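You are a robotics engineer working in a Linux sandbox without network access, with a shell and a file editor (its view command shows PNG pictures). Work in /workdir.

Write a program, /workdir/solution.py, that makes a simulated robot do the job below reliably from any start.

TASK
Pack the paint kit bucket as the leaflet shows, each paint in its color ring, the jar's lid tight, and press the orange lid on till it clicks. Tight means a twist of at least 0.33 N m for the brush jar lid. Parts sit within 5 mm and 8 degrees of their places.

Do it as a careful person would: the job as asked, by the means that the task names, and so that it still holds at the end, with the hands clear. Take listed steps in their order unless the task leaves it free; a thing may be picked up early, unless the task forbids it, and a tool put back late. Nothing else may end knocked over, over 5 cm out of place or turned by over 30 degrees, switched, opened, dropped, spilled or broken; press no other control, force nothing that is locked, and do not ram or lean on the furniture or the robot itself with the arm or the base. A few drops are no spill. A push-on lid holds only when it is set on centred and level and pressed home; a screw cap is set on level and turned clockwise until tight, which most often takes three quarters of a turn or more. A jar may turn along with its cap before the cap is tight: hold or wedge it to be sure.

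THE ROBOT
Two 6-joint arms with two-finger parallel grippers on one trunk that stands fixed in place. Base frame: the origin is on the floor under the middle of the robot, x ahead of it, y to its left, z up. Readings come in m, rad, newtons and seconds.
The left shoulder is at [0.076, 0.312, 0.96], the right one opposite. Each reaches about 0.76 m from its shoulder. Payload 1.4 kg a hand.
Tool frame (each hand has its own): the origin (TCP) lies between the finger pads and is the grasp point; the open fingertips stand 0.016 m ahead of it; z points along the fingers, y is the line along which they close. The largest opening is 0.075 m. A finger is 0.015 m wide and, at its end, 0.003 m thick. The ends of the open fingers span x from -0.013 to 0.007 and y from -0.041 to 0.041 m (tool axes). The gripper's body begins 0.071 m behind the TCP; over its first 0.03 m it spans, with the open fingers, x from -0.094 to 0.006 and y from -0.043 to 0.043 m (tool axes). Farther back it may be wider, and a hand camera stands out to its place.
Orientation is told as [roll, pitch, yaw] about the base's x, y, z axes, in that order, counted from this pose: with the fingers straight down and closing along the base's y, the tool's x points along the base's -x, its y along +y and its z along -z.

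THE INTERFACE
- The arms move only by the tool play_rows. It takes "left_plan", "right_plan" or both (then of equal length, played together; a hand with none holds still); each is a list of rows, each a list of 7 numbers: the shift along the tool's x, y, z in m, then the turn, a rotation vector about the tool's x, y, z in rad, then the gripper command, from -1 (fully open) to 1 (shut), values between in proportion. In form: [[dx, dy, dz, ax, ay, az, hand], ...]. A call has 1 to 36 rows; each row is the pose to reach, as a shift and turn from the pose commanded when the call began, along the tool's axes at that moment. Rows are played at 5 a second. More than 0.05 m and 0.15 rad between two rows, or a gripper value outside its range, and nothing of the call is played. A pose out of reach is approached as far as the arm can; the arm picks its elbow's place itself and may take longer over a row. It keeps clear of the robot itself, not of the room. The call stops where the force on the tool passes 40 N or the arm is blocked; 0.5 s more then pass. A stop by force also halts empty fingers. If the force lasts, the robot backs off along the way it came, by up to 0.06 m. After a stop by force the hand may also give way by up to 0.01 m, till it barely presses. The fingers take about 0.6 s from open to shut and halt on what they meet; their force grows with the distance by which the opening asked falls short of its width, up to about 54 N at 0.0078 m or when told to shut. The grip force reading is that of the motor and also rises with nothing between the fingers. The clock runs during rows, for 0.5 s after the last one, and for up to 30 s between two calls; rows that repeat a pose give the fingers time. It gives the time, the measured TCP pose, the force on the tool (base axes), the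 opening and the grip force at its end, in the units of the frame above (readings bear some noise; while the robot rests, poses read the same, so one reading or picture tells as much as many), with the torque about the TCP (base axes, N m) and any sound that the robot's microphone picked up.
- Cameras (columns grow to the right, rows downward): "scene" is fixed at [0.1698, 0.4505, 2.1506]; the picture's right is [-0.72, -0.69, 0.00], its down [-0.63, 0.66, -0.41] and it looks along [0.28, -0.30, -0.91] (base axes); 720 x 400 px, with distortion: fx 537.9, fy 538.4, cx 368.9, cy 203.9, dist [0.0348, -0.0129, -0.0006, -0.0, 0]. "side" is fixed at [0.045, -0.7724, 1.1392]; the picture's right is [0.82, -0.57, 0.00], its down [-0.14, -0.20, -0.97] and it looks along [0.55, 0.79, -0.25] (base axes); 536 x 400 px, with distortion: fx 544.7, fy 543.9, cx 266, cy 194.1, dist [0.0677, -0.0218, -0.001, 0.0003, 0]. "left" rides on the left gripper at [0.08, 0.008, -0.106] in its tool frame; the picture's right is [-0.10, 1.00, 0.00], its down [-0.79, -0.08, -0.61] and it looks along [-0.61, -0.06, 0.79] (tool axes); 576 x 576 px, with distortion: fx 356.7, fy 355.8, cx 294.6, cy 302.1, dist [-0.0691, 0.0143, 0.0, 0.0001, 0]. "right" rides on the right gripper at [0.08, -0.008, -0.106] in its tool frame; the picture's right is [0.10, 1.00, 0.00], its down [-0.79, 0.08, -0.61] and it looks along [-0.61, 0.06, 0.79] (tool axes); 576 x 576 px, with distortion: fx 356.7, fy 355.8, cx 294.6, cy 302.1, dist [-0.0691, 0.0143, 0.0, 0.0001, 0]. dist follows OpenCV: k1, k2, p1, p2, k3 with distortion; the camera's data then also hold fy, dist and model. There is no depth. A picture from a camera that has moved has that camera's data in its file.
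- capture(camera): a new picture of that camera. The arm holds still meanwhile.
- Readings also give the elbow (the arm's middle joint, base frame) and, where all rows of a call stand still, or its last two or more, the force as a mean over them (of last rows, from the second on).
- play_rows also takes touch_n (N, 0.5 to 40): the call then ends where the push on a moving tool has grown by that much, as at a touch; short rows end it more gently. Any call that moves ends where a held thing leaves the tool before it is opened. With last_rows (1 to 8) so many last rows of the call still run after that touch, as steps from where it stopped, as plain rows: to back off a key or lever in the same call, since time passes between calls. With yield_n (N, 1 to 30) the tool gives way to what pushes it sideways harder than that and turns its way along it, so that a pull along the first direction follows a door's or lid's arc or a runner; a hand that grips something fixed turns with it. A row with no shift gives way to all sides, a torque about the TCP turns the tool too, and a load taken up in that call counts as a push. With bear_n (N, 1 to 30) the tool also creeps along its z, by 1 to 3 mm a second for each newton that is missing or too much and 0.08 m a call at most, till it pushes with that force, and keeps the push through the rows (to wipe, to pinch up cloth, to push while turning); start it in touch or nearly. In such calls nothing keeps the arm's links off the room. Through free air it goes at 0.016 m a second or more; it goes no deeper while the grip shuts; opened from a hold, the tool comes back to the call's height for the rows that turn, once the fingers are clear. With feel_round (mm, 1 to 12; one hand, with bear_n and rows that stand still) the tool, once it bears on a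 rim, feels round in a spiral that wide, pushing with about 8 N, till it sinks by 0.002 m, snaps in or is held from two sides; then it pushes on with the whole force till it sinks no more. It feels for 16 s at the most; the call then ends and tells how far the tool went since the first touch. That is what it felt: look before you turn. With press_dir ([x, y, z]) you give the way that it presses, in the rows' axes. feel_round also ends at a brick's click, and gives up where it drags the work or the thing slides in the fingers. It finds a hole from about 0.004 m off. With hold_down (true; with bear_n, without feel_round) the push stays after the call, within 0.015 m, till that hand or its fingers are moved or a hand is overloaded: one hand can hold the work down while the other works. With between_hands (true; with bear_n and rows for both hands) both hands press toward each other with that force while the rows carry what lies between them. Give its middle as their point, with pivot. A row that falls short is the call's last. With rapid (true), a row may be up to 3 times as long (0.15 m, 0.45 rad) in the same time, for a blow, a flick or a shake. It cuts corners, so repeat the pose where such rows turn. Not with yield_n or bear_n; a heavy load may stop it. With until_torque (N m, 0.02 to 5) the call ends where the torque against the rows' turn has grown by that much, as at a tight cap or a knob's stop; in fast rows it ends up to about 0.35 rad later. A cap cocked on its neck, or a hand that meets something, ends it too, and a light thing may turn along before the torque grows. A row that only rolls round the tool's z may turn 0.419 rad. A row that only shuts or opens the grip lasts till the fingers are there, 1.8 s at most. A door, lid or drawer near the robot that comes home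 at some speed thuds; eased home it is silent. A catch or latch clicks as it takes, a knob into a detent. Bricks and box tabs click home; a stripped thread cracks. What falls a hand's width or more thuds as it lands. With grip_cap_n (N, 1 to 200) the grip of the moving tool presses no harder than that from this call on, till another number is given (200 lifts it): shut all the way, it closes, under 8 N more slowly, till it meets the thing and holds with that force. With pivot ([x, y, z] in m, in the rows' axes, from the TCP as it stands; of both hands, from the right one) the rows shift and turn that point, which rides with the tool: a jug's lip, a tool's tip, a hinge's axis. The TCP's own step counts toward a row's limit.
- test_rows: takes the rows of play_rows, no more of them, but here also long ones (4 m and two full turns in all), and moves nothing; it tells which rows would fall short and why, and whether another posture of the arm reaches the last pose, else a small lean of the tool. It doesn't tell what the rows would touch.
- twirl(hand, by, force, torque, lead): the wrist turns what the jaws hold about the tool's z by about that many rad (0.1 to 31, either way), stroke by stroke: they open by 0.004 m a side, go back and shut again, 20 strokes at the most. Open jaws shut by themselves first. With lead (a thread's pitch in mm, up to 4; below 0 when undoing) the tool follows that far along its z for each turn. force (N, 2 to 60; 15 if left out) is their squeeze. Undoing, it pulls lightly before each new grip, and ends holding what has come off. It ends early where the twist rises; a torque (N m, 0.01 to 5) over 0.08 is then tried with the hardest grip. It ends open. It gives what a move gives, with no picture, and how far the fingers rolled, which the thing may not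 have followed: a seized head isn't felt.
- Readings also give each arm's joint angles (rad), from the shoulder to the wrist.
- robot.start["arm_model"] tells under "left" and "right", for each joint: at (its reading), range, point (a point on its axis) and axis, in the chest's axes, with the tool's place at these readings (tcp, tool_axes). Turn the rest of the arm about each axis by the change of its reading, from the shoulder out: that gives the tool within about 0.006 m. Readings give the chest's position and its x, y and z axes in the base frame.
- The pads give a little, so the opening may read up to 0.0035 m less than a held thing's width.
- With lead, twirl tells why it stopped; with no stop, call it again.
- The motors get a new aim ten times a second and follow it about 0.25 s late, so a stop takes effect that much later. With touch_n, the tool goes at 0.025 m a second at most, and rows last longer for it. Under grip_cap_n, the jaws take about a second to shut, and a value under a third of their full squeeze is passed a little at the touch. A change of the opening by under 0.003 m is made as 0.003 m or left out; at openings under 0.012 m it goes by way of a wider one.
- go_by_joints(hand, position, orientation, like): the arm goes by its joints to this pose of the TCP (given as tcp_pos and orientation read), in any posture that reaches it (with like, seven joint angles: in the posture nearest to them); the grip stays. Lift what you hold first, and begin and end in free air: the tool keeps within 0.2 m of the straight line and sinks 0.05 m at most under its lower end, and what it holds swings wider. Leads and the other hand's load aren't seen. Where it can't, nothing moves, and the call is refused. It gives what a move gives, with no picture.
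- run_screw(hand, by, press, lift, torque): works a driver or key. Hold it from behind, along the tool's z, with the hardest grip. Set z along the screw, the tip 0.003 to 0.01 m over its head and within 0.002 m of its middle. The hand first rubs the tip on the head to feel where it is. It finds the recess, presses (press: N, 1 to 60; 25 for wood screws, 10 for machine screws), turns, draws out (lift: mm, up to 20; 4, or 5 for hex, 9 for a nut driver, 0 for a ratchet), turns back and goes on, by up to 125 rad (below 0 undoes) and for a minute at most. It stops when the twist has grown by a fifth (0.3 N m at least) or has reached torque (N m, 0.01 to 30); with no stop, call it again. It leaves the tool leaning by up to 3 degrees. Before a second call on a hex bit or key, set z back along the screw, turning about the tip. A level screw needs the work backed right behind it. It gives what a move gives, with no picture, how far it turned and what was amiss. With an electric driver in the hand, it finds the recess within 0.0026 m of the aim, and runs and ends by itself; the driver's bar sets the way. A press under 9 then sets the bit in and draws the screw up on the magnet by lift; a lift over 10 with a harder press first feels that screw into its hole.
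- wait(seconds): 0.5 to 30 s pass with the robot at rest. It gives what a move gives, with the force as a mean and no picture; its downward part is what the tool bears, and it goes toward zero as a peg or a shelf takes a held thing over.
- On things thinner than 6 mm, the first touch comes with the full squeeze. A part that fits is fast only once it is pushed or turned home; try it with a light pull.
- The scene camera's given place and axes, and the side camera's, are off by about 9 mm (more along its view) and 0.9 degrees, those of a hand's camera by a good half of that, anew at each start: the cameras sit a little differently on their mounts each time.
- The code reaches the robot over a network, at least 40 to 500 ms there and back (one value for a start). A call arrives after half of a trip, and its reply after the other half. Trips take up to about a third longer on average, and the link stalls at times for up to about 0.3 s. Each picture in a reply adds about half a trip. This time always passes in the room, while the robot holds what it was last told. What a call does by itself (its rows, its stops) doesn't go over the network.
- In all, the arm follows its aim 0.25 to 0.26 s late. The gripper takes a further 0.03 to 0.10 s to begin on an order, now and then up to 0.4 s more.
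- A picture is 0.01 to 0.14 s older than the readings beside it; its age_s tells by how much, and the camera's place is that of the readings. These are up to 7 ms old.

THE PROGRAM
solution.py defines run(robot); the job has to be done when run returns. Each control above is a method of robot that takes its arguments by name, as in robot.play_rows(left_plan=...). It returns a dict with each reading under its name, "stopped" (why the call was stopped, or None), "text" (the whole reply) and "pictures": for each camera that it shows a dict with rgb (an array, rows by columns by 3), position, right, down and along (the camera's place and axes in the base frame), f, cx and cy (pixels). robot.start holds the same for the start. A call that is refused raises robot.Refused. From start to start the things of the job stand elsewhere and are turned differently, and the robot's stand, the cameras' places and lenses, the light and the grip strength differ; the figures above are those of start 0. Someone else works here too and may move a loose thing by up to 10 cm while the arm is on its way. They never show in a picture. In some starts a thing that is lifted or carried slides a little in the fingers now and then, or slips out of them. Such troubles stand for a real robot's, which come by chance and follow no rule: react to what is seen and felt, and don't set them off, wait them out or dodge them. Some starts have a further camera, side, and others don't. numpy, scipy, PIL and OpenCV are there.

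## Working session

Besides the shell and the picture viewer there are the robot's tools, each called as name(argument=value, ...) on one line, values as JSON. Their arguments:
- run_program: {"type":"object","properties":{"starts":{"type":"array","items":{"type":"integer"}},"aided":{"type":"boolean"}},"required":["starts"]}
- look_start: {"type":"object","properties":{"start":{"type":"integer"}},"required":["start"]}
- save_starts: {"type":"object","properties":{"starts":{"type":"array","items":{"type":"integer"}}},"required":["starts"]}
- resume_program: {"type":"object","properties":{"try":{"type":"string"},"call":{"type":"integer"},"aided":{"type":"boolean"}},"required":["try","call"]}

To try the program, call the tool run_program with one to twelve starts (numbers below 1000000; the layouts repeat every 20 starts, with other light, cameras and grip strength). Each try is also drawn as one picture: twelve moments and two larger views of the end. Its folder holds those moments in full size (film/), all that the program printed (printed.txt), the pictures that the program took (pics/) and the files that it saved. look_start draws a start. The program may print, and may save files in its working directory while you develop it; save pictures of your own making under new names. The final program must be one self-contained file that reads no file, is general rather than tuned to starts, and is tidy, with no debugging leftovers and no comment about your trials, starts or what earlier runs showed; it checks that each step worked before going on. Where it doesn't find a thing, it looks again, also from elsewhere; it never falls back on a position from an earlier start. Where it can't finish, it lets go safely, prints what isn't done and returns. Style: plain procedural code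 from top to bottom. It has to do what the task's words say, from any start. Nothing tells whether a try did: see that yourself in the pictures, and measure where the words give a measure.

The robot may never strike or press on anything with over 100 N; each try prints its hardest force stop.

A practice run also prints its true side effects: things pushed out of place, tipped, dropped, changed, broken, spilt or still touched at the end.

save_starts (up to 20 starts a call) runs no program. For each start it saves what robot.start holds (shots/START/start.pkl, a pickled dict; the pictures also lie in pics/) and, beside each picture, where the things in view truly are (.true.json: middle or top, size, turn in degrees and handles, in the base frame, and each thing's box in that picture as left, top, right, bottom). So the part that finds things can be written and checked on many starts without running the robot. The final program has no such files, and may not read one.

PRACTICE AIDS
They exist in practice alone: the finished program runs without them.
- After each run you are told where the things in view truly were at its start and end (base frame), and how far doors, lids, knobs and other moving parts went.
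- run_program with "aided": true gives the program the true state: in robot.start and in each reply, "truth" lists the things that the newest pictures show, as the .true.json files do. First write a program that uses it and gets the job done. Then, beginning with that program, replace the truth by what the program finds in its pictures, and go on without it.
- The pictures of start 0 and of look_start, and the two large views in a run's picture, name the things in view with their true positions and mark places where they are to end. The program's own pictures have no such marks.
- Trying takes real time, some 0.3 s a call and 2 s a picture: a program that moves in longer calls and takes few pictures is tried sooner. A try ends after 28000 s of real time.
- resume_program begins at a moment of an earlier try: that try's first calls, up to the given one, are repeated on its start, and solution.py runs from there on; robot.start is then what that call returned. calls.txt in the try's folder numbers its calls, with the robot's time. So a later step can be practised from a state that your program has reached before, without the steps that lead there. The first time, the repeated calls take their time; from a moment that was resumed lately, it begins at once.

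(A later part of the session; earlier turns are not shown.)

```bash
cd /workdir && ls && wc -l src/*.py && cat src/a_geom.py src/c_state.py src/e_move.py
```

```text
__pycache__
bench.py
build.py
dbg
dev.py
devlib.py
lg
lib.py
m.py
off.py
pe
pics
pk.py
r
runs
shots
sm
solution.py
src
start0
sub.py
tmp
tr.py
var
z.py
   89 src/a_geom.py
  179 src/b_shapes.py
  197 src/c_state.py
  355 src/d_sight.py
  204 src/e_move.py
  130 src/f_plan.py
  187 src/g_find.py
  248 src/h_carry.py
  184 src/i_lids.py
   88 src/j_job.py
  126 src/z_dev.py
 1987 total
"""Packs the paint kit bucket in the order of its leaflet.

Every thing is a small model of prisms. Each picture is matched to the models' edges, and one Kalman filter
keeps the poses of the things together with the errors of the arms and cameras. The world frame is the base
frame lowered or raised so that the mat lies at z = 0.
"""
from types import SimpleNamespace as Record

import cv2
import numpy as np
from scipy.spatial import KDTree
from scipy.spatial.transform import Rotation

MM = 0.001
DEG = np.pi / 180
X, Y, Z = np.eye(3)
HANDS = ("left", "right")


# ---------------------------------------------------------------- frames

def frame(p=(0, 0, 0), R=np.eye(3)):
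    p, R = np.asarray(p, float), np.asarray(R)
    T = np.zeros(np.broadcast_shapes(p.shape[:-1], R.shape[:-2]) + (4, 4))
    T[..., :3, :3], T[..., :3, 3], T[..., 3, 3] = R, p, 1
    return T


def turn(v):
    """Rotation matrices of rotation vectors."""
    v = np.array(v, float)
    return Rotation.from_rotvec(v.reshape(-1, 3)).as_matrix().reshape(v.shape + (3,))


def spin(axis, angle):
    return frame(R=turn(np.multiply.outer(angle, axis)))


def rotvec(R):
    return Rotation.from_matrix(R[..., :3, :3].reshape(-1, 3, 3)).as_rotvec().reshape(R.shape[:-2] + (3,))


def inv(T):
    return np.linalg.inv(T)


def apply(T, P):
    if T.ndim == 2:
        return np.asarray(P) @ T[:3, :3].T + T[:3, 3]
    return np.asarray(P) @ np.swapaxes(T[..., :3, :3], -1, -2) + T[..., None, :3, 3]


def nudged(T, d):
    """T shifted by d[:3] and turned about its own origin by d[3:], both in the outer axes."""
    return frame(T[..., :3, 3] + d[..., :3], turn(d[..., 3:]) @ T[..., :3, :3])


def gap(A, B):
    """The nudge that takes A to B."""
    return np.concatenate([B[..., :3, 3] - A[..., :3, 3], rotvec(B @ inv(A))], -1)


def raised(T, dz):
    return frame(np.multiply.outer(dz, Z)) @ T


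def norm(v):
    return np.linalg.norm(v, axis=-1)


def unit(v):
    return v / np.maximum(norm(v), 1e-12)[..., None]


def wrap(a, period=2 * np.pi):
    return (a + period / 2) % period - period / 2


def yaw_of(T):
    return np.arctan2(T[1, 0] - T[0, 1], T[0, 0] + T[1, 1])


def tilt_of(T):
    return np.arccos(np.clip(T[2, 2], -1, 1))


def between(a, b, n):
    """n even steps from a to b, without a."""
    return a + np.multiply.outer(np.arange(1, n + 1) / n, np.subtract(b, a))
# ---------------------------------------------------------------- the arms' model

JOINTS = [0, 1, 3, 4, 5, 6]
DOWN = frame(R=np.diag([-1.0, 1.0, -1.0]))
PLAY = np.array([7, 23, 15, 13, 12, 11]) * 1e-3
STIFFNESS = np.array([80, 80, 80, 10, 10, 10])


def new_arm(start, hand):
    model, chest = start["arm_model"][hand], np.array(start["chest position"])
    arm = Record(name=hand, zero=np.array(model["at"])[JOINTS], limits=np.array(model["range"])[JOINTS],
                 points=np.array(model["point"])[JOINTS] + chest, axes=unit(np.array(model["axis"])[JOINTS]),
                 tool=frame(model["tcp"] + chest, turn(rotvec(np.transpose(model["tool_axes"])))))
    arm.limits[2, 0] = 0.35
    arm.skews = np.cross(np.eye(3), arm.axes[:, None])
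    arm.q, arm.aim = arm.zero.copy(), arm.zero.copy()
    arm.way, arm.side, arm.strain = np.zeros((3, 6))
    arm.opening, arm.grip, arm.holds, arm.mount_support = start[hand + "_opening"], -1.0, None, 0.0
    arm.watches = False
    picture = start["pictures"][hand]
    arm.given_mount = arm.mount = inv(tool_reading(start, hand)) @ camera_frame(picture)
    return arm


def tool_reading(reply, hand):
    return frame(reply[hand + "_tcp_pos"], Rotation.from_euler("xyz", reply[hand + "_orientation"]).as_matrix()) @ DOWN


def chain(arm, q):
    """The tool's pose, and each joint's point and axis, for joint angles q (..., 6)."""
    R, t = np.tile(np.eye(3), q.shape[:-1] + (1, 1)), np.zeros(q.shape[:-1] + (3,))
    points, axes = [], []
    for j, K in enumerate(arm.skews):
        points.append(R @ arm.points[j] + t)
        axes.append(R @ arm.axes[j])
        a = (q[..., j] - arm.zero[j])[..., None, None]
        R = R @ (np.eye(3) + np.sin(a) * K + (1 - np.cos(a)) * K @ K)
        t = points[-1] - R @ arm.points[j]
    return frame(t, R) @ arm.tool, np.stack(points, -2), np.stack(axes, -2)


def solve(arm, goal, near=None):
    """Joint angles for tool poses as the motors read them, and their least distance from a joint's limit."""
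    goal = goal.reshape(-1, 4, 4)
    if near is None:
        bearing = np.arctan2(*(goal[:, :2, 3] - arm.points[0, :2]).T[::-1])
        q = np.tile([0, 0.7, 1.0, 1.0, np.pi / 2, 0], (len(goal), 1))
        q[:, [0, 5]] = np.c_[bearing, wrap(bearing - np.arctan2(-goal[:, 0, 1], goal[:, 1, 1]))] * arm.axes[0, 2]
    else:
        q = near + np.zeros((len(goal), 6))
    for _ in range(16):
        T, points, axes = chain(arm, q)
        miss = gap(T, goal) * [1, 1, 1, 0.2, 0.2, 0.2]
        if np.abs(miss).max() < 1e-6:
            break
        J = np.concatenate([np.cross(axes, T[:, None, :3, 3] - points), 0.2 * axes], -1)
        step = (J @ np.linalg.solve(np.swapaxes(J, 1, 2) @ J + 2e-5 * np.eye(6), miss[..., None]))[..., 0]
        q = q + step / np.maximum(1, np.abs(step).max(1) / 0.4)[:, None]
        q[:, 2] = np.maximum(q[:, 2], 0.2)
    margin = np.minimum(q - arm.limits[:, 0], arm.limits[:, 1] - q).min(1)
    return q, np.where(norm(miss) < MM, margin, -1)


def bends(arm, q, way):
    """What each joint's true angle depends on: a constant, the weight that it bears and the way it last turned."""
    T, points, axes = chain(arm, q)
    masses = [(points[..., 1, :] + points[..., 2, :]) / 2, (points[..., 2, :] + points[..., 3, :]) / 2,
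              points[..., 4, :], points[..., 5, :], T[..., :3, :] @ [-0.04, 0, -0.09, 1]]
    torque = 0
    for k, (p, weight) in enumerate(zip(masses, (14, 10, 4.5, 3.5, 6.5))):
        torque = torque + (np.cross(p[..., None, :] - points, -weight * Z) * axes).sum(-1) * (np.arange(6) <= k + 1)
    return np.stack([np.ones_like(q), torque, way + 0 * q], -2)


# ---------------------------------------------------------------- what is known, and how well

ON_MAT = np.array([1, 1, 0.04, 0.15, 0.15, 12])
IN_HAND = np.array([1.5, 0.3, 1.5, 8, 25, 8])
IN_SEAT = np.array([1.2, 1.2, 0.4, 12, 12, 24])
SHAKE = np.array([1, 1, 1, 4, 4, 4]) * 1e-3


def add_slot(w, spread, mean=0.0):
    """Appends unknowns to the filter and returns their indices."""
    slot = len(w.x) + np.arange(len(spread))
    w.x = np.r_[w.x, mean + np.zeros(len(spread))]
    w.P = np.pad(w.P, (0, len(spread)))
    w.P[slot, slot] = np.square(spread)
    return slot


def new_world(robot):
    start = robot.start
    w = Record(robot=robot, x=np.zeros(0), P=np.zeros((0, 0)), level=0.75, arms={}, cameras={}, things={},
               random=np.random.default_rng(0), reply=start, clicks=0)
    w.base = add_slot(w, [0, 0, 0.04, 0.002, 0.002, 0])
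    for hand in HANDS:
        arm = w.arms[hand] = new_arm(start, hand)
        arm.joint_slot = add_slot(w, np.array([[10, 15, 15, 35, 35, 35], [0, 2, 3, 10, 8, 8], [1.5, 1, 1, 2, 2, 2]]).ravel() * 1e-3,
                                  np.r_[np.zeros(12), -3, -0.7, -0.7, -2, -2.5, -2.5] * 1e-3)
        arm.slots = [add_slot(w, [0.003] * 3 + [0.006] * 3) for _ in range(2)] + [add_slot(w, SHAKE)]
    for name, picture in start["pictures"].items():
        if name not in HANDS:
            w.cameras[name] = Record(local=camera_frame(picture), slot=add_slot(w, [0.012] * 3 + [0.016] * 3))
    for name, shape in kit_shapes().items():
        skin = skin_of(shape)
        w.things[name] = Record(name=name, shape=shape, skin=skin, low=skin.min(0), high=skin.max(0), parent=None,
                                local=np.eye(4), T=np.eye(4), slot=add_slot(w, np.zeros(6)), known=False, doubted=False)
    refresh(w, w.x)
    return w


def follow(node, local, slot, x):
    """A frame that rides on another: its pose, and how its twist depends on the unknowns."""
    T, G = node[0] @ nudged(local, x[slot]), node[1].copy()
    R = node[0][:3, :3]
    G[:3, slot[:3]] += R
    G[3:, slot[3:]] += R
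    G[:3, slot[3:]] += np.cross(T[:3, 3], R.T).T
    return T, G


def node_of(w, name, x):
    """Pose and twist dependence of the world (None), the base, a hand, a fixed camera or a thing."""
    if name is None:
        return np.eye(4), np.zeros((6, len(x)))
    if name == "base":
        return follow(node_of(w, None, x), frame(-w.level * Z), w.base, x)
    if name in w.cameras:
        return follow(node_of(w, "base", x), w.cameras[name].local, w.cameras[name].slot, x)
    if name in w.things:
        thing = w.things[name]
        return follow(node_of(w, thing.parent, x), thing.local, thing.slot, x)
    arm, base = w.arms[name], node_of(w, "base", x)
    factors = bends(arm, arm.q, arm.way)
    T, points, axes = chain(arm, arm.q + (factors * x[arm.joint_slot].reshape(3, 6)).sum(0))
    node = follow(base, T, arm.slots[0], x)
    node[1][:, arm.joint_slot] += np.tile(np.c_[np.cross(apply(base[0], points), axes), axes].T, 3) * factors.ravel()
    for slot in arm.slots[1:]:
        node = follow(node, np.eye(4), slot, x)
    return node


def refresh(w, x):
    """Brings the poses of the hands and things in line with the unknowns x."""
    for name, item in (*w.arms.items(), *w.things.items()):
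        item.T, item.G = node_of(w, name, x)


def true_tool(w, arm, q):
    """Where the tool truly is at the readings q (..., 6)."""
    q = q + (bends(arm, q, arm.way) * w.x[arm.joint_slot].reshape(3, 6)).sum(-2)
    inner = nudged(np.eye(4), w.x[arm.slots[1]]) @ nudged(np.eye(4), w.x[arm.slots[2]])
    return node_of(w, "base", w.x)[0] @ nudged(chain(arm, q)[0], w.x[arm.slots[0]]) @ inner


def reach(w, arm, T, near=None):
    """The readings at which the tool truly is at the poses T, and their margin to the joints' limits."""
    inner = nudged(np.eye(4), w.x[arm.slots[1]]) @ nudged(np.eye(4), w.x[arm.slots[2]])
    q, margin = solve(arm, nudged(inv(node_of(w, "base", w.x)[0]) @ T @ inv(inner), -w.x[arm.slots[0]]), near)
    error, reading = w.x[arm.joint_slot].reshape(3, 6), q
    for _ in range(2):
        reading = q - (bends(arm, reading, arm.way) * error).sum(-2)
    return reading, np.minimum(margin, np.minimum(reading - arm.limits[:, 0], arm.limits[:, 1] - reading).min(1))


def loosen(w, slot, spread):
    w.P[slot, slot] += np.square(spread)


def put(w, name, parent, T, spread):
    """Takes a thing to be at T, give or take spread (mm, mrad; in the parent's axes), riding on the parent."""
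    thing = w.things[name]
    thing.parent, thing.local = parent, inv(node_of(w, parent, w.x)[0]) @ T
    thing.known, thing.doubted = True, False
    w.x[thing.slot], w.P[thing.slot, :], w.P[:, thing.slot] = 0, 0, 0
    loosen(w, thing.slot, np.multiply(spread, 1e-3))
    refresh(w, w.x)


def touches(w, name, parent, height):
    """Takes in that a thing's foot is at this height in the frame of the parent, as felt."""
    T, G = node_of(w, parent, w.x)
    foot, twist = w.things[name].T[:3, 3], w.things[name].G - G
    J = np.r_[Z, np.cross(foot, Z)] @ twist
    gain = w.P @ J / (J @ w.P @ J + MM ** 2)
    w.x, w.P = w.x + gain * (height - apply(inv(T), foot)[2]), w.P - np.outer(gain, J @ w.P)
    refresh(w, w.x)


def known(w, but=()):
    return [t for t in w.things.values() if t.known and t.name not in but]


def family(w, name):
    """A thing and all that rides on it."""
    return [name] + [n for t in w.things.values() if t.parent == name for n in family(w, t.name)]
# ---------------------------------------------------------------- moving the arms

SHOULDER, ELBOW = np.eye(6)[1:3]
RUN_UPS = np.array(np.meshgrid([1, -1], [0], *[[1, -1]] * 4)).reshape(6, -1).T


def heed(w, reply):
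    """Takes in the readings of a reply."""
    w.reply = reply
    w.clicks += any(line.startswith("heard") and ("snap" in line or "click" in line) for line in reply["text"].splitlines())
    for hand, arm in w.arms.items():
        q = solve(arm, tool_reading(reply, hand), np.array(reply[hand + "_joint angles"])[JOINTS])[0][0]
        keep, shake = np.exp(-norm(q - arm.q) / 0.6), arm.slots[2]
        w.x[shake] *= keep
        w.P[shake, :] *= keep
        w.P[:, shake] *= keep
        loosen(w, shake, SHAKE * np.sqrt(1 - keep ** 2))
        arm.way = np.clip(arm.way + (q - arm.q) / 0.003, -1, 1)
        arm.q, arm.opening = q, reply[hand + "_opening"]
    refresh(w, w.x)


def rows_for(arm, aims):
    steps = inv(chain(arm, arm.aim)[0]) @ chain(arm, np.array(aims))[0]
    return np.c_[steps[:, :3, 3], rotvec(steps), np.full(len(steps), arm.grip)].tolist()


def play(w, arm, aims, **options):
    """Plays joint aims as rows. Returns whether all of them were played."""
    reply = w.robot.play_rows(**{arm.name + "_plan": rows_for(arm, aims)}, **options)
    heed(w, reply)
    whole = not reply["stopped"] and "out of reach" not in reply["text"]
    arm.aim, arm.strain = (aims[-1], arm.strain) if whole else (arm.q + arm.side * PLAY, np.zeros(6))
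    if "now the measured one" in reply["text"]:
        arm.aim, arm.side, arm.strain = arm.q, np.zeros(6), np.zeros(6)
    return whole


def strain_for(arm, q, push):
    """How far the aim has to lie beyond the soft joints for the tool to push down with this force."""
    T, points, axes = chain(arm, q)
    return np.cross(axes, T[:3, 3] - points) @ (-push * Z) / STIFFNESS


def travel(w, arm, path, pace=1.0, rest=2, push=0.0):
    """Goes through a list of joint readings. The aim runs ahead of each moving joint by the play that friction gives it."""
    corners, q, moved = [arm.aim], arm.q, 0
    arm.side = np.where(SHOULDER, np.clip((arm.aim - arm.q - arm.strain) / PLAY, -1, 1), arm.side)
    for target in path:
        step = np.where(np.abs(target - q) > 7e-4, target - q, 0)
        side, strain = np.sign(step), strain_for(arm, target, push)
        corners.append(corners[-1] + (side - arm.side) * PLAY)
        corners.append(corners[-1] + step + strain - arm.strain)
        q, arm.side, arm.strain, moved = q + step, side, strain, moved + np.abs(step)
    line = np.concatenate([[corners[0]], *[between(a, b, 8) for a, b in zip(corners, corners[1:])]])
    T = chain(arm, line)[0]
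    strides = gap(T[:-1], T[1:])
    effort = np.maximum(norm(strides[:, :3]) / 0.04, norm(strides[:, 3:]) / 0.12)
    slack = np.arange(len(effort)) // 8 % 2 == 0
    clock = np.r_[0, np.cumsum(effort / np.where(slack, 1, pace) + 1e-9)]
    ticks = np.r_[between(0, clock[-1] - min(0.35, 0.3 * clock[-1]), int(np.ceil(clock[-1]))), [clock[-1]] * rest, clock[-1]]
    aims = np.clip(np.stack([np.interp(ticks, clock, column) for column in line.T], 1), *(arm.limits + [-0.08, -0.02]).T)
    whole = all(play(w, arm, aims[k:k + 36]) for k in range(0, len(aims), 36))
    if whole:
        arm.way = np.where((moved > 0.02) & (arm.side != 0), arm.side, arm.way)
        refresh(w, w.x)
    return whole


def ease(w, arm):
    """Lets the aim sink back to where the arm is, so that it neither bears nor presses."""
    arm.side, arm.strain = np.zeros((2, 6))
    play(w, arm, between(arm.aim, arm.q, 1 + int(np.abs(arm.aim - arm.q).sum() / 0.06)))


def set_fingers(w, arm, opening):
    arm.grip = float(np.clip(1 - opening / 0.0375, -1, 1))
    play(w, arm, [arm.aim] * 3)


def miss_of(arm, T, point):
    """The shift of a point of the tool, and the turn, that are missing to the pose T."""
    return np.r_[apply(T, point) - apply(arm.T, point), rotvec(T @ inv(arm.T))]


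def home_in(w, arm, T, point=np.zeros(3), within=MM, tries=3):
    """Brings the tool to a nearby pose by the readings, caring most for one of its points. Returns the miss there.

    The joints stick on short moves, so the tool comes down on the pose with a run-up in each joint but the stiffest.
    """
    for _ in range(tries):
        miss = miss_of(arm, T, point)
        if norm(miss * [1, 1, 0.25, 0.04, 0.04, 0.04]) < within:
            break
        tool, points, axes = chain(arm, arm.q)
        J = np.c_[np.cross(axes, apply(tool, point) - points), 0.08 * axes] * np.abs(RUN_UPS[:1].T)
        steer = np.linalg.solve(J @ J.T + 0.008 ** 2 * np.eye(6), J * [1, 1, 1, 0.08, 0.08, 0.08])
        target, sinking = arm.q + steer @ miss, -0.012 * steer[:, 2]
        if norm(miss * [1, 1, 0.7, 0.3, 0.3, 0.3]) > 0.009:
            target, margin = (a[0] for a in reach(w, arm, T, arm.q))
            if margin < 0.02:
                break
        runs = np.where(np.abs(sinking) > 0.015, sinking, 0.015 * RUN_UPS)
        run = runs[(norm((runs - sinking) @ J[:, :3]) + 0.5 * MM * (np.sign(runs) != arm.side).sum(1)).argmin()]
        target = target - np.abs(RUN_UPS[0]) * (np.sign(run) - arm.way) * w.x[arm.joint_slot[12:]]
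        travel(w, arm, [target - run, target], 0.15)
    return miss_of(arm, T, point)


# ---------------------------------------------------------------- keeping clear

def gripper(arm, opening):
    """Points on the hand in its tool frame, each with the room that it needs."""
    ribs = np.array([[(6.5, 0, 15), (7.5, 0, -15), (8, 1, -31), (8, 2, -55), (8, 3, -70)],
                     [(6.5, 2.5, 15), (8, 7, -15), (8, 13, -31), (8.5, 22, -55), (8.5, 24, -70)],
                     [(-6, 0, 15), (-29, 0, -15), (-45, 1, -31), (-94, 3, -54), (-94, 3, -70)],
                     [(-6, 2.5, 15), (-29, 5, -15), (-45, 10, -31), (-94, 20, -54), (-94, 20, -70)]]) * MM
    faces = np.concatenate(between(ribs[:2], ribs[2:], 4)[:3])
    finger = np.concatenate([between(a, b, int(norm(b - a) / pitch) + 1) for lines, pitch in ((ribs, 4 * MM), (faces, 12 * MM))
                             for line in lines for a, b in zip(line, line[1:])] + [ribs[:, 0]])
    corners = np.array([(6, 45, -71), (-94, 45, -71), (-94, -45, -71), (6, -45, -71), (6, 45, -71)]) * MM
    body = np.concatenate([between(a, b, 14) for a, b in zip(corners, corners[1:])] + [between(corners[0], corners[2], 6)])
    balls = np.r_[between((-44 * MM, 0, -0.08), (-44 * MM, 0, -0.26), 6), between((0, 0, -0.14), arm.given_mount[:3, 3], 5)]
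    P = np.concatenate([*on_fingers(finger, opening), body, balls])
    needs = np.r_[np.where(P[:-11, 2] > 8 * MM, -4, 0), [38] * 6, [8] * 4, 18] * MM
    return P, needs


def clearance(arm, T, opening, things, load=None, far=0.012):
    """The least room that the hand, with the points of a load, has among things at each of the poses T, up to far."""
    P, needs = gripper(arm, opening)
    if load is not None:
        P, needs = np.r_[P, load], np.r_[needs, np.zeros(len(load))]
    P = apply(T, P)
    standing, bulky = [t for t in things if t.name != "mat"], needs > 0
    space = np.empty(P.shape[:-1])
    space[..., bulky], space[..., ~bulky] = room(standing, P[..., bulky, :], 0.065), room(standing, P[..., ~bulky, :], far)
    return ((np.minimum(space, P[..., 2]) if len(standing) < len(things) else space) - needs).min(-1, initial=far)


def tip_point(w, arm):
    """The point of the tool that matters most: the foot of what it holds, else the grasp point."""
    return apply(inv(arm.T), w.things[arm.holds].T[:3, 3]) if arm.holds else np.zeros(3)


def column(w, arm, T, lifts, near):
    """Joint readings for the pose T raised by each lift, leaning forward no more than the arm needs; None where it can't."""
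    pivot = apply(T, tip_point(w, arm))
    across = np.cross(unit(np.r_[pivot[:2] - arm.points[0, :2], 0]), Z)
    leans = frame(pivot) @ spin(across, np.arange(0, 42, 3) * DEG) @ frame(-pivot) @ T
    q, margin = reach(w, arm, np.stack([raised(leans, dz) for dz in lifts]), near)
    good = margin.reshape(len(lifts), -1) > 0.05
    return [row[fine.argmax()] if fine.any() else None for row, fine in zip(q.reshape(len(lifts), -1, 6), good)]


def go_over(w, arm, T):
    """Takes the tool up, across and down to the pose T, as low as is safe. Returns whether it got there."""
    goal, arm.watches = column(w, arm, T, [0], None)[0], False
    if goal is None:
        return False
    things = known(w, family(w, arm.name))
    load = apply(inv(arm.T) @ w.things[arm.holds].T, w.things[arm.holds].skin[::3]) if arm.holds else None
    heights = np.arange(min(arm.T[2, 3], T[2, 3]), 0.34, 0.02)
    up = column(w, arm, arm.T, np.maximum(heights - arm.T[2, 3], 0), arm.q)
    down = column(w, arm, T, np.maximum(heights - T[2, 3], 0), goal)
    ways = [k for k in range(len(heights)) if up[k] is not None and down[k] is not None]
    if not ways:
        return False
    opening = arm.opening if arm.holds else max(arm.opening, 0.0375 * (1 - arm.grip))
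    rooms = [clearance(arm, true_tool(w, arm, between(up[k], down[k], 24)), opening, things, load, 0.025).min() for k in ways]
    top = ways[np.argmax(np.array(rooms) - 1e-5 * np.arange(len(ways)))]
    pace = 0.7 if arm.holds else 1.0
    rising = [up[k] for k in ways if k <= top and heights[k] > arm.T[2, 3] + 5 * MM]
    sinking = [down[k] for k in ways[::-1] if k < top and heights[k] > T[2, 3] + 5 * MM] + [goal]
    if rising and not travel(w, arm, rising, pace, rest=0):
        return False
    if heights[top] < T[2, 3] + 5 * MM:
        there = travel(w, arm, [goal], pace)
    else:
        there = travel(w, arm, [down[top]], pace, rest=0) and travel(w, arm, sinking, 0.6 * pace)
    if there and np.abs(arm.aim - arm.q - arm.side * PLAY).max() > 0.035:
        arm.aim = arm.q + arm.side * PLAY
    return there


def pointing(position, bearing, lean):
    """The tool's pose at a position, its fingers leaning from straight down toward a bearing."""
    return frame(position) @ spin(Z, bearing) @ spin(-Y, lean) @ DOWN


def park(w, arm):
    """Takes an arm out of the way, to its own side."""
    side = np.sign(arm.points[0, 1])
    T = pointing(np.r_[arm.points[0, :2] + [0.21, 0.19 * side], 0.25], 0.5 * side, 0)
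    if norm(arm.T[:3, 3] - T[:3, 3]) > 0.07:
        go_over(w, arm, T)


def other_arm(w, arm):
    return next(other for other in w.arms.values() if other is not arm)


def make_way(w, arm):
    park(w, other_arm(w, arm))
```

```bash
cd /workdir && cat src/f_plan.py src/g_find.py
```

```text
# ---------------------------------------------------------------- choosing grasps and spots

PAD = np.array([-2, 0, 5]) * MM
LEANS = np.array([-45, -30, -20, -10, 0, 8, 15, 22, 30, 37, 45, 52, 60]) * DEG
AWKWARD = 0.5 * np.abs(LEANS - 5 * DEG) + 2 * np.maximum(np.abs(LEANS) - 30 * DEG, 0)
GRIPS = dict(  # the point between the pads, the bearing and sideways slant of the fingers, and the width there
    paint=[((0, 0, 74), 0, 0, 26)], varnish=[((0, 0, 74), 0, 0, 32)], jar=[((0, 0, 70), 0, 0, 38.8)],
    cap=[((0, 0, 13), 0, 0, 45)], closed=[((0, 0, 76), 0, 0, 45)], dauber=[((0, 0, 28), 0, 0, 14)],
    brush=[((x, -8, z), yaw, slant, 16) for yaw in (90, -90)
           for x, z, slant in ((0, 12, 0), (2, 13.6, 20), (-2, 13.6, -20), (3.5, 14.6, 28), (-3.5, 14.6, -28))],
    caddy=[((0, y, 74), yaw, 0, 10.2) for y in (0, -15, 15) for yaw in (90, -90)],
    tray=[((0, 0, 24), yaw, 0, width) for yaw, width in ((90, 9.2), (-90, 9.2), (0, 56))],
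    lid=[((0, y, 30), yaw, 0, 14) for y in (0, -15, 15) for yaw in (90, -90)],
    bucket=[((x, y, 122), 0, 0, 2.8) for x in (0, -20, 20) for y in (-108.4, 108.4)]
    + [((-78, 0, 122), yaw, 0, 2.8) for yaw in (90, -90)])


def grasps_of(w, name):
    """Each way to hold a thing: the tool's pose in the thing's frame, the width there, and what speaks against it."""
    grasps, widths, against = [], [], []
    kind = "paint" if name in PAINTS else "closed" if name == w.things["cap"].parent else name.split()[0]
    for point, yaw, slant, width in GRIPS[kind]:
        grasps.append(frame(np.multiply(point, MM)) @ spin(Y, slant * DEG) @ pointing(np.zeros(3), yaw * DEG, LEANS) @ frame(-PAD))
        widths.append(np.full(len(LEANS), width * MM))
        against.append((name != "bucket") * abs(point[1]) / 100 + abs(slant) / 40 + AWKWARD)
    return np.concatenate(grasps), np.concatenate(widths), np.concatenate(against)


def alike(name, T):
    """The poses that come to the same as T for a thing: all turns of it if it is round."""
    return T @ spin(Z, np.arange(0, 1 if name in TURNS else 360, 15) * DEG)


def posed(w, name, T):
    """A copy of a thing at another pose."""
    return Record(**{**vars(w.things[name]), "T": T})


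def merits(w, arm, T, opening, things, lift, target=()):
    """How good tool poses T are, there and on the way up by lift: -1 if out of reach, the room lacking if too tight."""
    shape, T = T.shape[:-2], T.reshape(-1, 4, 4)
    opening, merit = np.broadcast_to(opening, shape).ravel(), np.full(len(T), -1.0)
    k = np.flatnonzero((T[:, 2, 2] < -0.3) & (norm(apply(T, [(-0.044, 0, -0.24)])[:, 0, :2] - arm.points[0, :2]) < 0.56))
    margin = np.zeros(len(T))
    for dz in (0, lift):
        if len(k):
            found = reach(w, arm, raised(T[k], dz))[1]
            margin[k] = np.minimum(margin[k], found) if dz else found
            k = k[margin[k] > 0.07]
    standing = [t for t in things if t.name != "mat"]
    for width in np.unique(opening[k]):
        m = k[opening[k] == width]
        space = np.min([clearance(arm, raised(T[m], dz), width, standing) for dz in (0, 0.015, 0.04)], 0)
        least = np.minimum(space, clearance(arm, T[m], width, [w.things["mat"], *target]))
        merit[m] = np.where(least > 0, 1.5 * np.sqrt(np.clip(space / 0.012, 0, 1)) + 0.8 * np.minimum(margin[m] / 0.2, 1), least)
    return merit.reshape(shape)


def sighted(arm, merit, T, spot, things):
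    """The merits of tool poses T, lessened where other things hide a spot from the hand's camera."""
    eyes = apply(T[merit > 0], [arm.given_mount[:3, 3]])
    lines = eyes + (spot - eyes) * np.linspace(0, 0.88, 24)[:, None]
    merit[merit > 0] *= np.where(room(things, lines, 0.005).min(1) > 3 * MM, 1, 0.4)
    return merit


def wide(width):
    return np.minimum(width + 0.018, 0.075)


def holds_on(w, name, T, things):
    """For each hand the grasps that it can take on a thing at T, with their merits and the tool's poses."""
    grasps, widths, against = grasps_of(w, name)
    tools, holds = alike(name, T)[None] @ grasps[:, None], []
    for arm in w.arms.values():
        merit = merits(w, arm, tools, wide(widths)[:, None], things, 0.03, [posed(w, name, T)])
        merit = sighted(arm, merit, tools, apply(T, w.things[name].high * [0, 0, 0.7]), things)
        best, k = (merit - 1e-3 * norm(rotvec(tools @ DOWN))).argmax(1), np.flatnonzero(merit.max(1) > 0)
        if len(k):
            holds.append(Record(arm=arm, merit=merit.max(1)[k], tools=tools[k, best[k]], grasps=grasps[k], widths=widths[k],
                                against=against[k]))
    return holds


def holds_now(w, name, things):
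    """The same for a thing where it is; if it is in a hand, just that grasp."""
    thing = w.things[name]
    if thing.parent not in HANDS:
        return holds_on(w, name, thing.T, things)
    arm = w.arms[thing.parent]
    return [Record(arm=arm, merit=np.array([2.0]), tools=arm.T[None], grasps=(inv(thing.T) @ arm.T)[None],
                   widths=np.array([arm.width]), against=np.zeros(1))]


def leaving(w, arm, name, seat, things, grasps, widths):
    """For each grasp its best merit at a seat, and the thing's pose, turn and drop for that."""
    turns, drops = alike(name, np.eye(4)), np.linspace(0, seat.drop, 3 if seat.drop else 1)
    poses = np.concatenate([raised(seat_pose(w, seat) @ turns, dz) for dz in drops])
    merit = np.concatenate([merits(w, arm, part[None] @ grasps[:, None], widths[:, None] + 0.007, things, seat.entry - dz + 0.008)
                            for part, dz in zip(np.split(poses, len(drops)), drops)], 1)
    poised = raised(seat_pose(w, seat), seat.entry + 5 * MM)
    merit = sighted(arm, merit, (poised @ np.tile(turns, (len(drops), 1, 1)))[None] @ grasps[:, None], poised[:3, 3], things)
    merit = np.where(merit > 0, merit * (1 - 6 * np.repeat(drops, len(turns))), merit)
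    best = (merit - 1e-4 * norm(rotvec(poses[None] @ grasps[:, None] @ DOWN))).argmax(1)
    return merit.max(1), turns[best % len(turns)], drops[best // len(turns)]


def seat_on(parent, local, entry=0.0, drop=0.0, hands=HANDS, hidden=False):
    """A place for a thing.

    entry is how far above it the thing begins to go in, and drop how far it may be let fall.
    A hidden seat can't be seen by the hand that brings the thing.
    """
    return Record(parent=parent, local=local, entry=entry, drop=drop, hands=hands, hidden=hidden)


def seat_pose(w, seat):
    return node_of(w, seat.parent, w.x)[0] @ seat.local


def plan_carry(w, name, holds, seat, things):
    """The best of these holds to take a thing to a seat, or None."""
    best = None
    for hold in (hold for hold in holds if hold.arm.name in seat.hands):
        there = leaving(w, hold.arm, name, seat, things, hold.grasps, hold.widths)[0]
        total = np.where(there > 0, 2 + np.minimum(there, hold.merit) + 0.3 * (there + hold.merit) - hold.against, 0)
        i = total.argmax()
        if total[i] > (best.merit if best else 0):
            best = Record(arm=hold.arm, tool=hold.tools[i], width=hold.widths[i], opening=wide(hold.widths[i]), merit=total[i])
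    return best
# ---------------------------------------------------------------- finding things

LARGE = ["lid", "caddy", "tray", "bucket"]
PLAIN = 0.6


def rests_of(thing):
    """How a thing may rest on the mat: upright, or on its side too if it is a bottle that was lost."""
    side = frame(thing.high[0] * Z) @ spin(X, np.pi / 2) @ frame(-thing.high[2] / 2 * Z)
    return [np.eye(4), side] if thing.known and thing.name in HOLES else [np.eye(4)]


def locate(w, names, pics, centre=None, radius=None):
    """Searches pictures for things, on the whole mat or round a centre. The plainest finds are taken first."""
    if centre is None:
        mat = w.things["mat"]
        centre, radius = mat.T[:2, 3], np.abs(mat.T[:2, :2]) @ mat.high[:2]

    def best(name):
        return max((search(w, pic, name, centre, radius, rest) for pic in pics for rest in rests_of(w.things[name])),
                   key=lambda find: find[0])

    finds, taken = {name: best(name) for name in names}, []
    for _ in range(3 * len(names)):
        name = max(finds, key=lambda n: finds[n][0], default=None)
        if name is None or finds[name][0] < PLAIN:
            break
        T = finds.pop(name)[1]
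        if vacant(w, name, T[:3, 3], 0.005):
            turns = T @ spin(Z, np.arange(symmetry(name)) * 2 * np.pi / symmetry(name))
            put(w, name, None, turns[norm(rotvec(turns @ inv(w.things[name].T))).argmin()], 5 * ON_MAT)
            taken.append(name)
        else:
            finds[name] = best(name)
    return taken


def view_from(w, arm, spot):
    """Takes a picture from high up, with a spot of the table near its middle."""
    toward = spot[:2] - arm.points[0, :2]
    out = np.clip(norm(toward) - 0.08, 0.25, 0.42)
    stand, lean = arm.points[0, :2] + unit(toward) * out, np.clip(1.8 * (norm(toward) - out), 12 * DEG, 35 * DEG)
    make_way(w, arm)
    go_over(w, arm, pointing(np.r_[stand, 0.235], np.arctan2(*toward[::-1]), lean))
    if arm.opening < 0.07:
        set_fingers(w, arm, 0.075)
    return look(w, arm.name)


def watch_pose(w, arm, seat):
    """A pose for the other hand from which its camera sees the held thing go into its seat, or None."""
    watcher, thing = other_arm(w, arm), w.things[arm.holds]
    poised = raised(seat_pose(w, seat), seat.entry + 5 * MM)
    foot = apply(poised, thing.skin[thing.skin[:, 2] < 5 * MM])
    foot, things = foot[::1 + len(foot) // 12], known(w, ["mat", thing.name])
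    P, needs = gripper(arm, arm.opening)
    busy = poised @ inv(thing.T) @ arm.T
    hand = KDTree(np.concatenate([apply(raised(busy, dz), P) for dz in (0, 0.05, 0.1)]))
    bearings = -np.sign(watcher.points[0, 1]) * np.arange(45, 121, 15) * DEG
    best, best_merit = None, 0
    for distance in (0.26, 0.3, 0.34, 0.38):
        T = np.concatenate([pointing(poised[:3, 3], b, np.arange(2, 43, 8) * DEG) for b in bearings])
        T = T @ frame(distance * np.array([0.3, 0, -0.95]) - watcher.mount[:3, 3])
        for pose in T[(reach(w, watcher, T)[1] > 0.12) & (clearance(watcher, T, 0.075, things, far=0.03) > 0.025)]:
            lines = foot + (apply(pose, watcher.mount[:3, 3]) - foot) * np.linspace(0.03, 0.8, 45)[:, None, None]
            free = np.minimum(room(things, lines), KDTree(apply(busy, P)).query(lines)[0] - 4 * MM).min(0) > 2 * MM
            merit = free.mean() / distance
            if merit > best_merit and hand.query(apply(pose, P))[0].min() > 0.07:
                best, best_merit = pose, merit
    return best


def views(w, arms):
    """Pictures of each arm's half of the mat."""
    mat = w.things["mat"].T[:3, 3]
    for arm in arms:
        for y in (0.33, 0.07):
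            yield view_from(w, arm, mat + [-0.05, y * np.sign(arm.points[0, 1]), 0])


def find_mat(w, pic):
    """Finds the mat in the picture from above, trying other heights of the table if need be."""
    found = []
    for rise in (0, -0.04, 0.04, -0.08, 0.08):
        trial = Record(**{**vars(pic), "C": raised(pic.C, -rise)})
        found.append((*search(w, trial, "mat", (0.58, 0), (0.15, 0.15)), rise))
        if found[-1][0] > 0.2:
            break
    _, T, rise = max(found, key=lambda find: find[0])
    if T is None:
        raise RuntimeError("the mat was not found")
    w.level += rise
    put(w, "mat", None, T, 20 * ON_MAT * [1, 1, 0, 0, 0, 0.2])
    pic.C = raised(pic.C, -rise)


def unknown(w):
    return [name for name, thing in w.things.items() if not thing.known]


def survey(w):
    """Finds the large things from above, and then all the rest from the hands."""
    for hand, arm in w.arms.items():
        prepare(w, hand, w.robot.start["pictures"][hand])
        park(w, arm)
    above = take_picture(w, "scene")
    find_mat(w, above)
    locate(w, LARGE, [above])
    for thing in known(w):
        loosen(w, thing.slot, 0.02 * ON_MAT * [1, 1, 0, 0, 0, 0.1])
    fit(w, above)
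    pics = list(views(w, w.arms.values()))
    locate(w, [name for name in unknown(w) if name in LARGE], pics)
    locate(w, unknown(w), pics)
    for name in unknown(w):
        hunt(w, name)


def shows(pic, names, share=0.4):
    """Whether a good share of these things' edges were where they should be in a picture."""
    return matched(pic.support, names) > share and sum(pic.support.get(name, (0, 0))[1] for name in names) >= 10


def missing(w, pic, thing):
    """Whether a picture shows plainly that a thing is not where it should be."""
    if pic.support.get(thing.name, (0, 0))[1] <= 25 or shows(pic, [thing.name], 0.25):
        return False
    return agreement(pic, pic.C, thing, known(w, [thing.name]), grey_of(w, pic, pic.C)) < 0.25


def observe(w, arm):
    """Looks with a hand's camera, and notes what is no longer where it stood."""
    pic = look(w, arm.name)
    for thing in known(w, ["mat"]):
        if shows(pic, [thing.name], 0.55):
            thing.doubted = False
        elif thing.parent is None and missing(w, pic, thing):
            thing.doubted = True
    return pic


def hunt(w, name):
    """Looks for a lost thing from one place after another."""
    thing = w.things[name]
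    arms = sorted((a for a in w.arms.values() if not a.holds), key=lambda a: norm(a.points[0] - thing.T[:3, 3]))
    if thing.known:
        pic = view_from(w, arms[0], thing.T[:3, 3])
        there = shows(pic, family(w, name), 0.3 if thing.parent else 0.5)
        if there or locate(w, [name], [pic], thing.T[:2, 3], np.array([0.12, 0.12])):
            thing.doubted = False
            look(w, arms[0].name)
            return
    for pic in views(w, arms):
        if locate(w, [name], [pic]):
            return
    for arm in arms:
        park(w, arm)
    if not locate(w, [name], [look(w, "scene")]):
        raise RuntimeError(f"the {name} was not found")


def upright(T):
    """The pose on the mat under T."""
    return frame(T[:3, 3] * [1, 1, 0]) @ spin(Z, yaw_of(T))


def still_held(arm):
    return arm.opening > max(arm.shut - 0.003, MM)


def check_grips(w):
    """Notes a thing that has left the fingers. It is to be looked for under the hand."""
    for arm in w.arms.values():
        if arm.holds and not still_held(arm):
            thing, seat, arm.holds = w.things[arm.holds], SEATS.get(arm.holds), None
            if seat and norm((seat_pose(w, seat) - thing.T)[:2, 3]) < 0.012:
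                put(w, thing.name, seat.parent, seat_pose(w, seat), IN_SEAT)
            else:
                put(w, thing.name, None, upright(thing.T), 5 * ON_MAT)
            thing.doubted = True


def settle_doubts(w):
    check_grips(w)
    for thing in known(w):
        if thing.doubted:
            hunt(w, thing.name)
```

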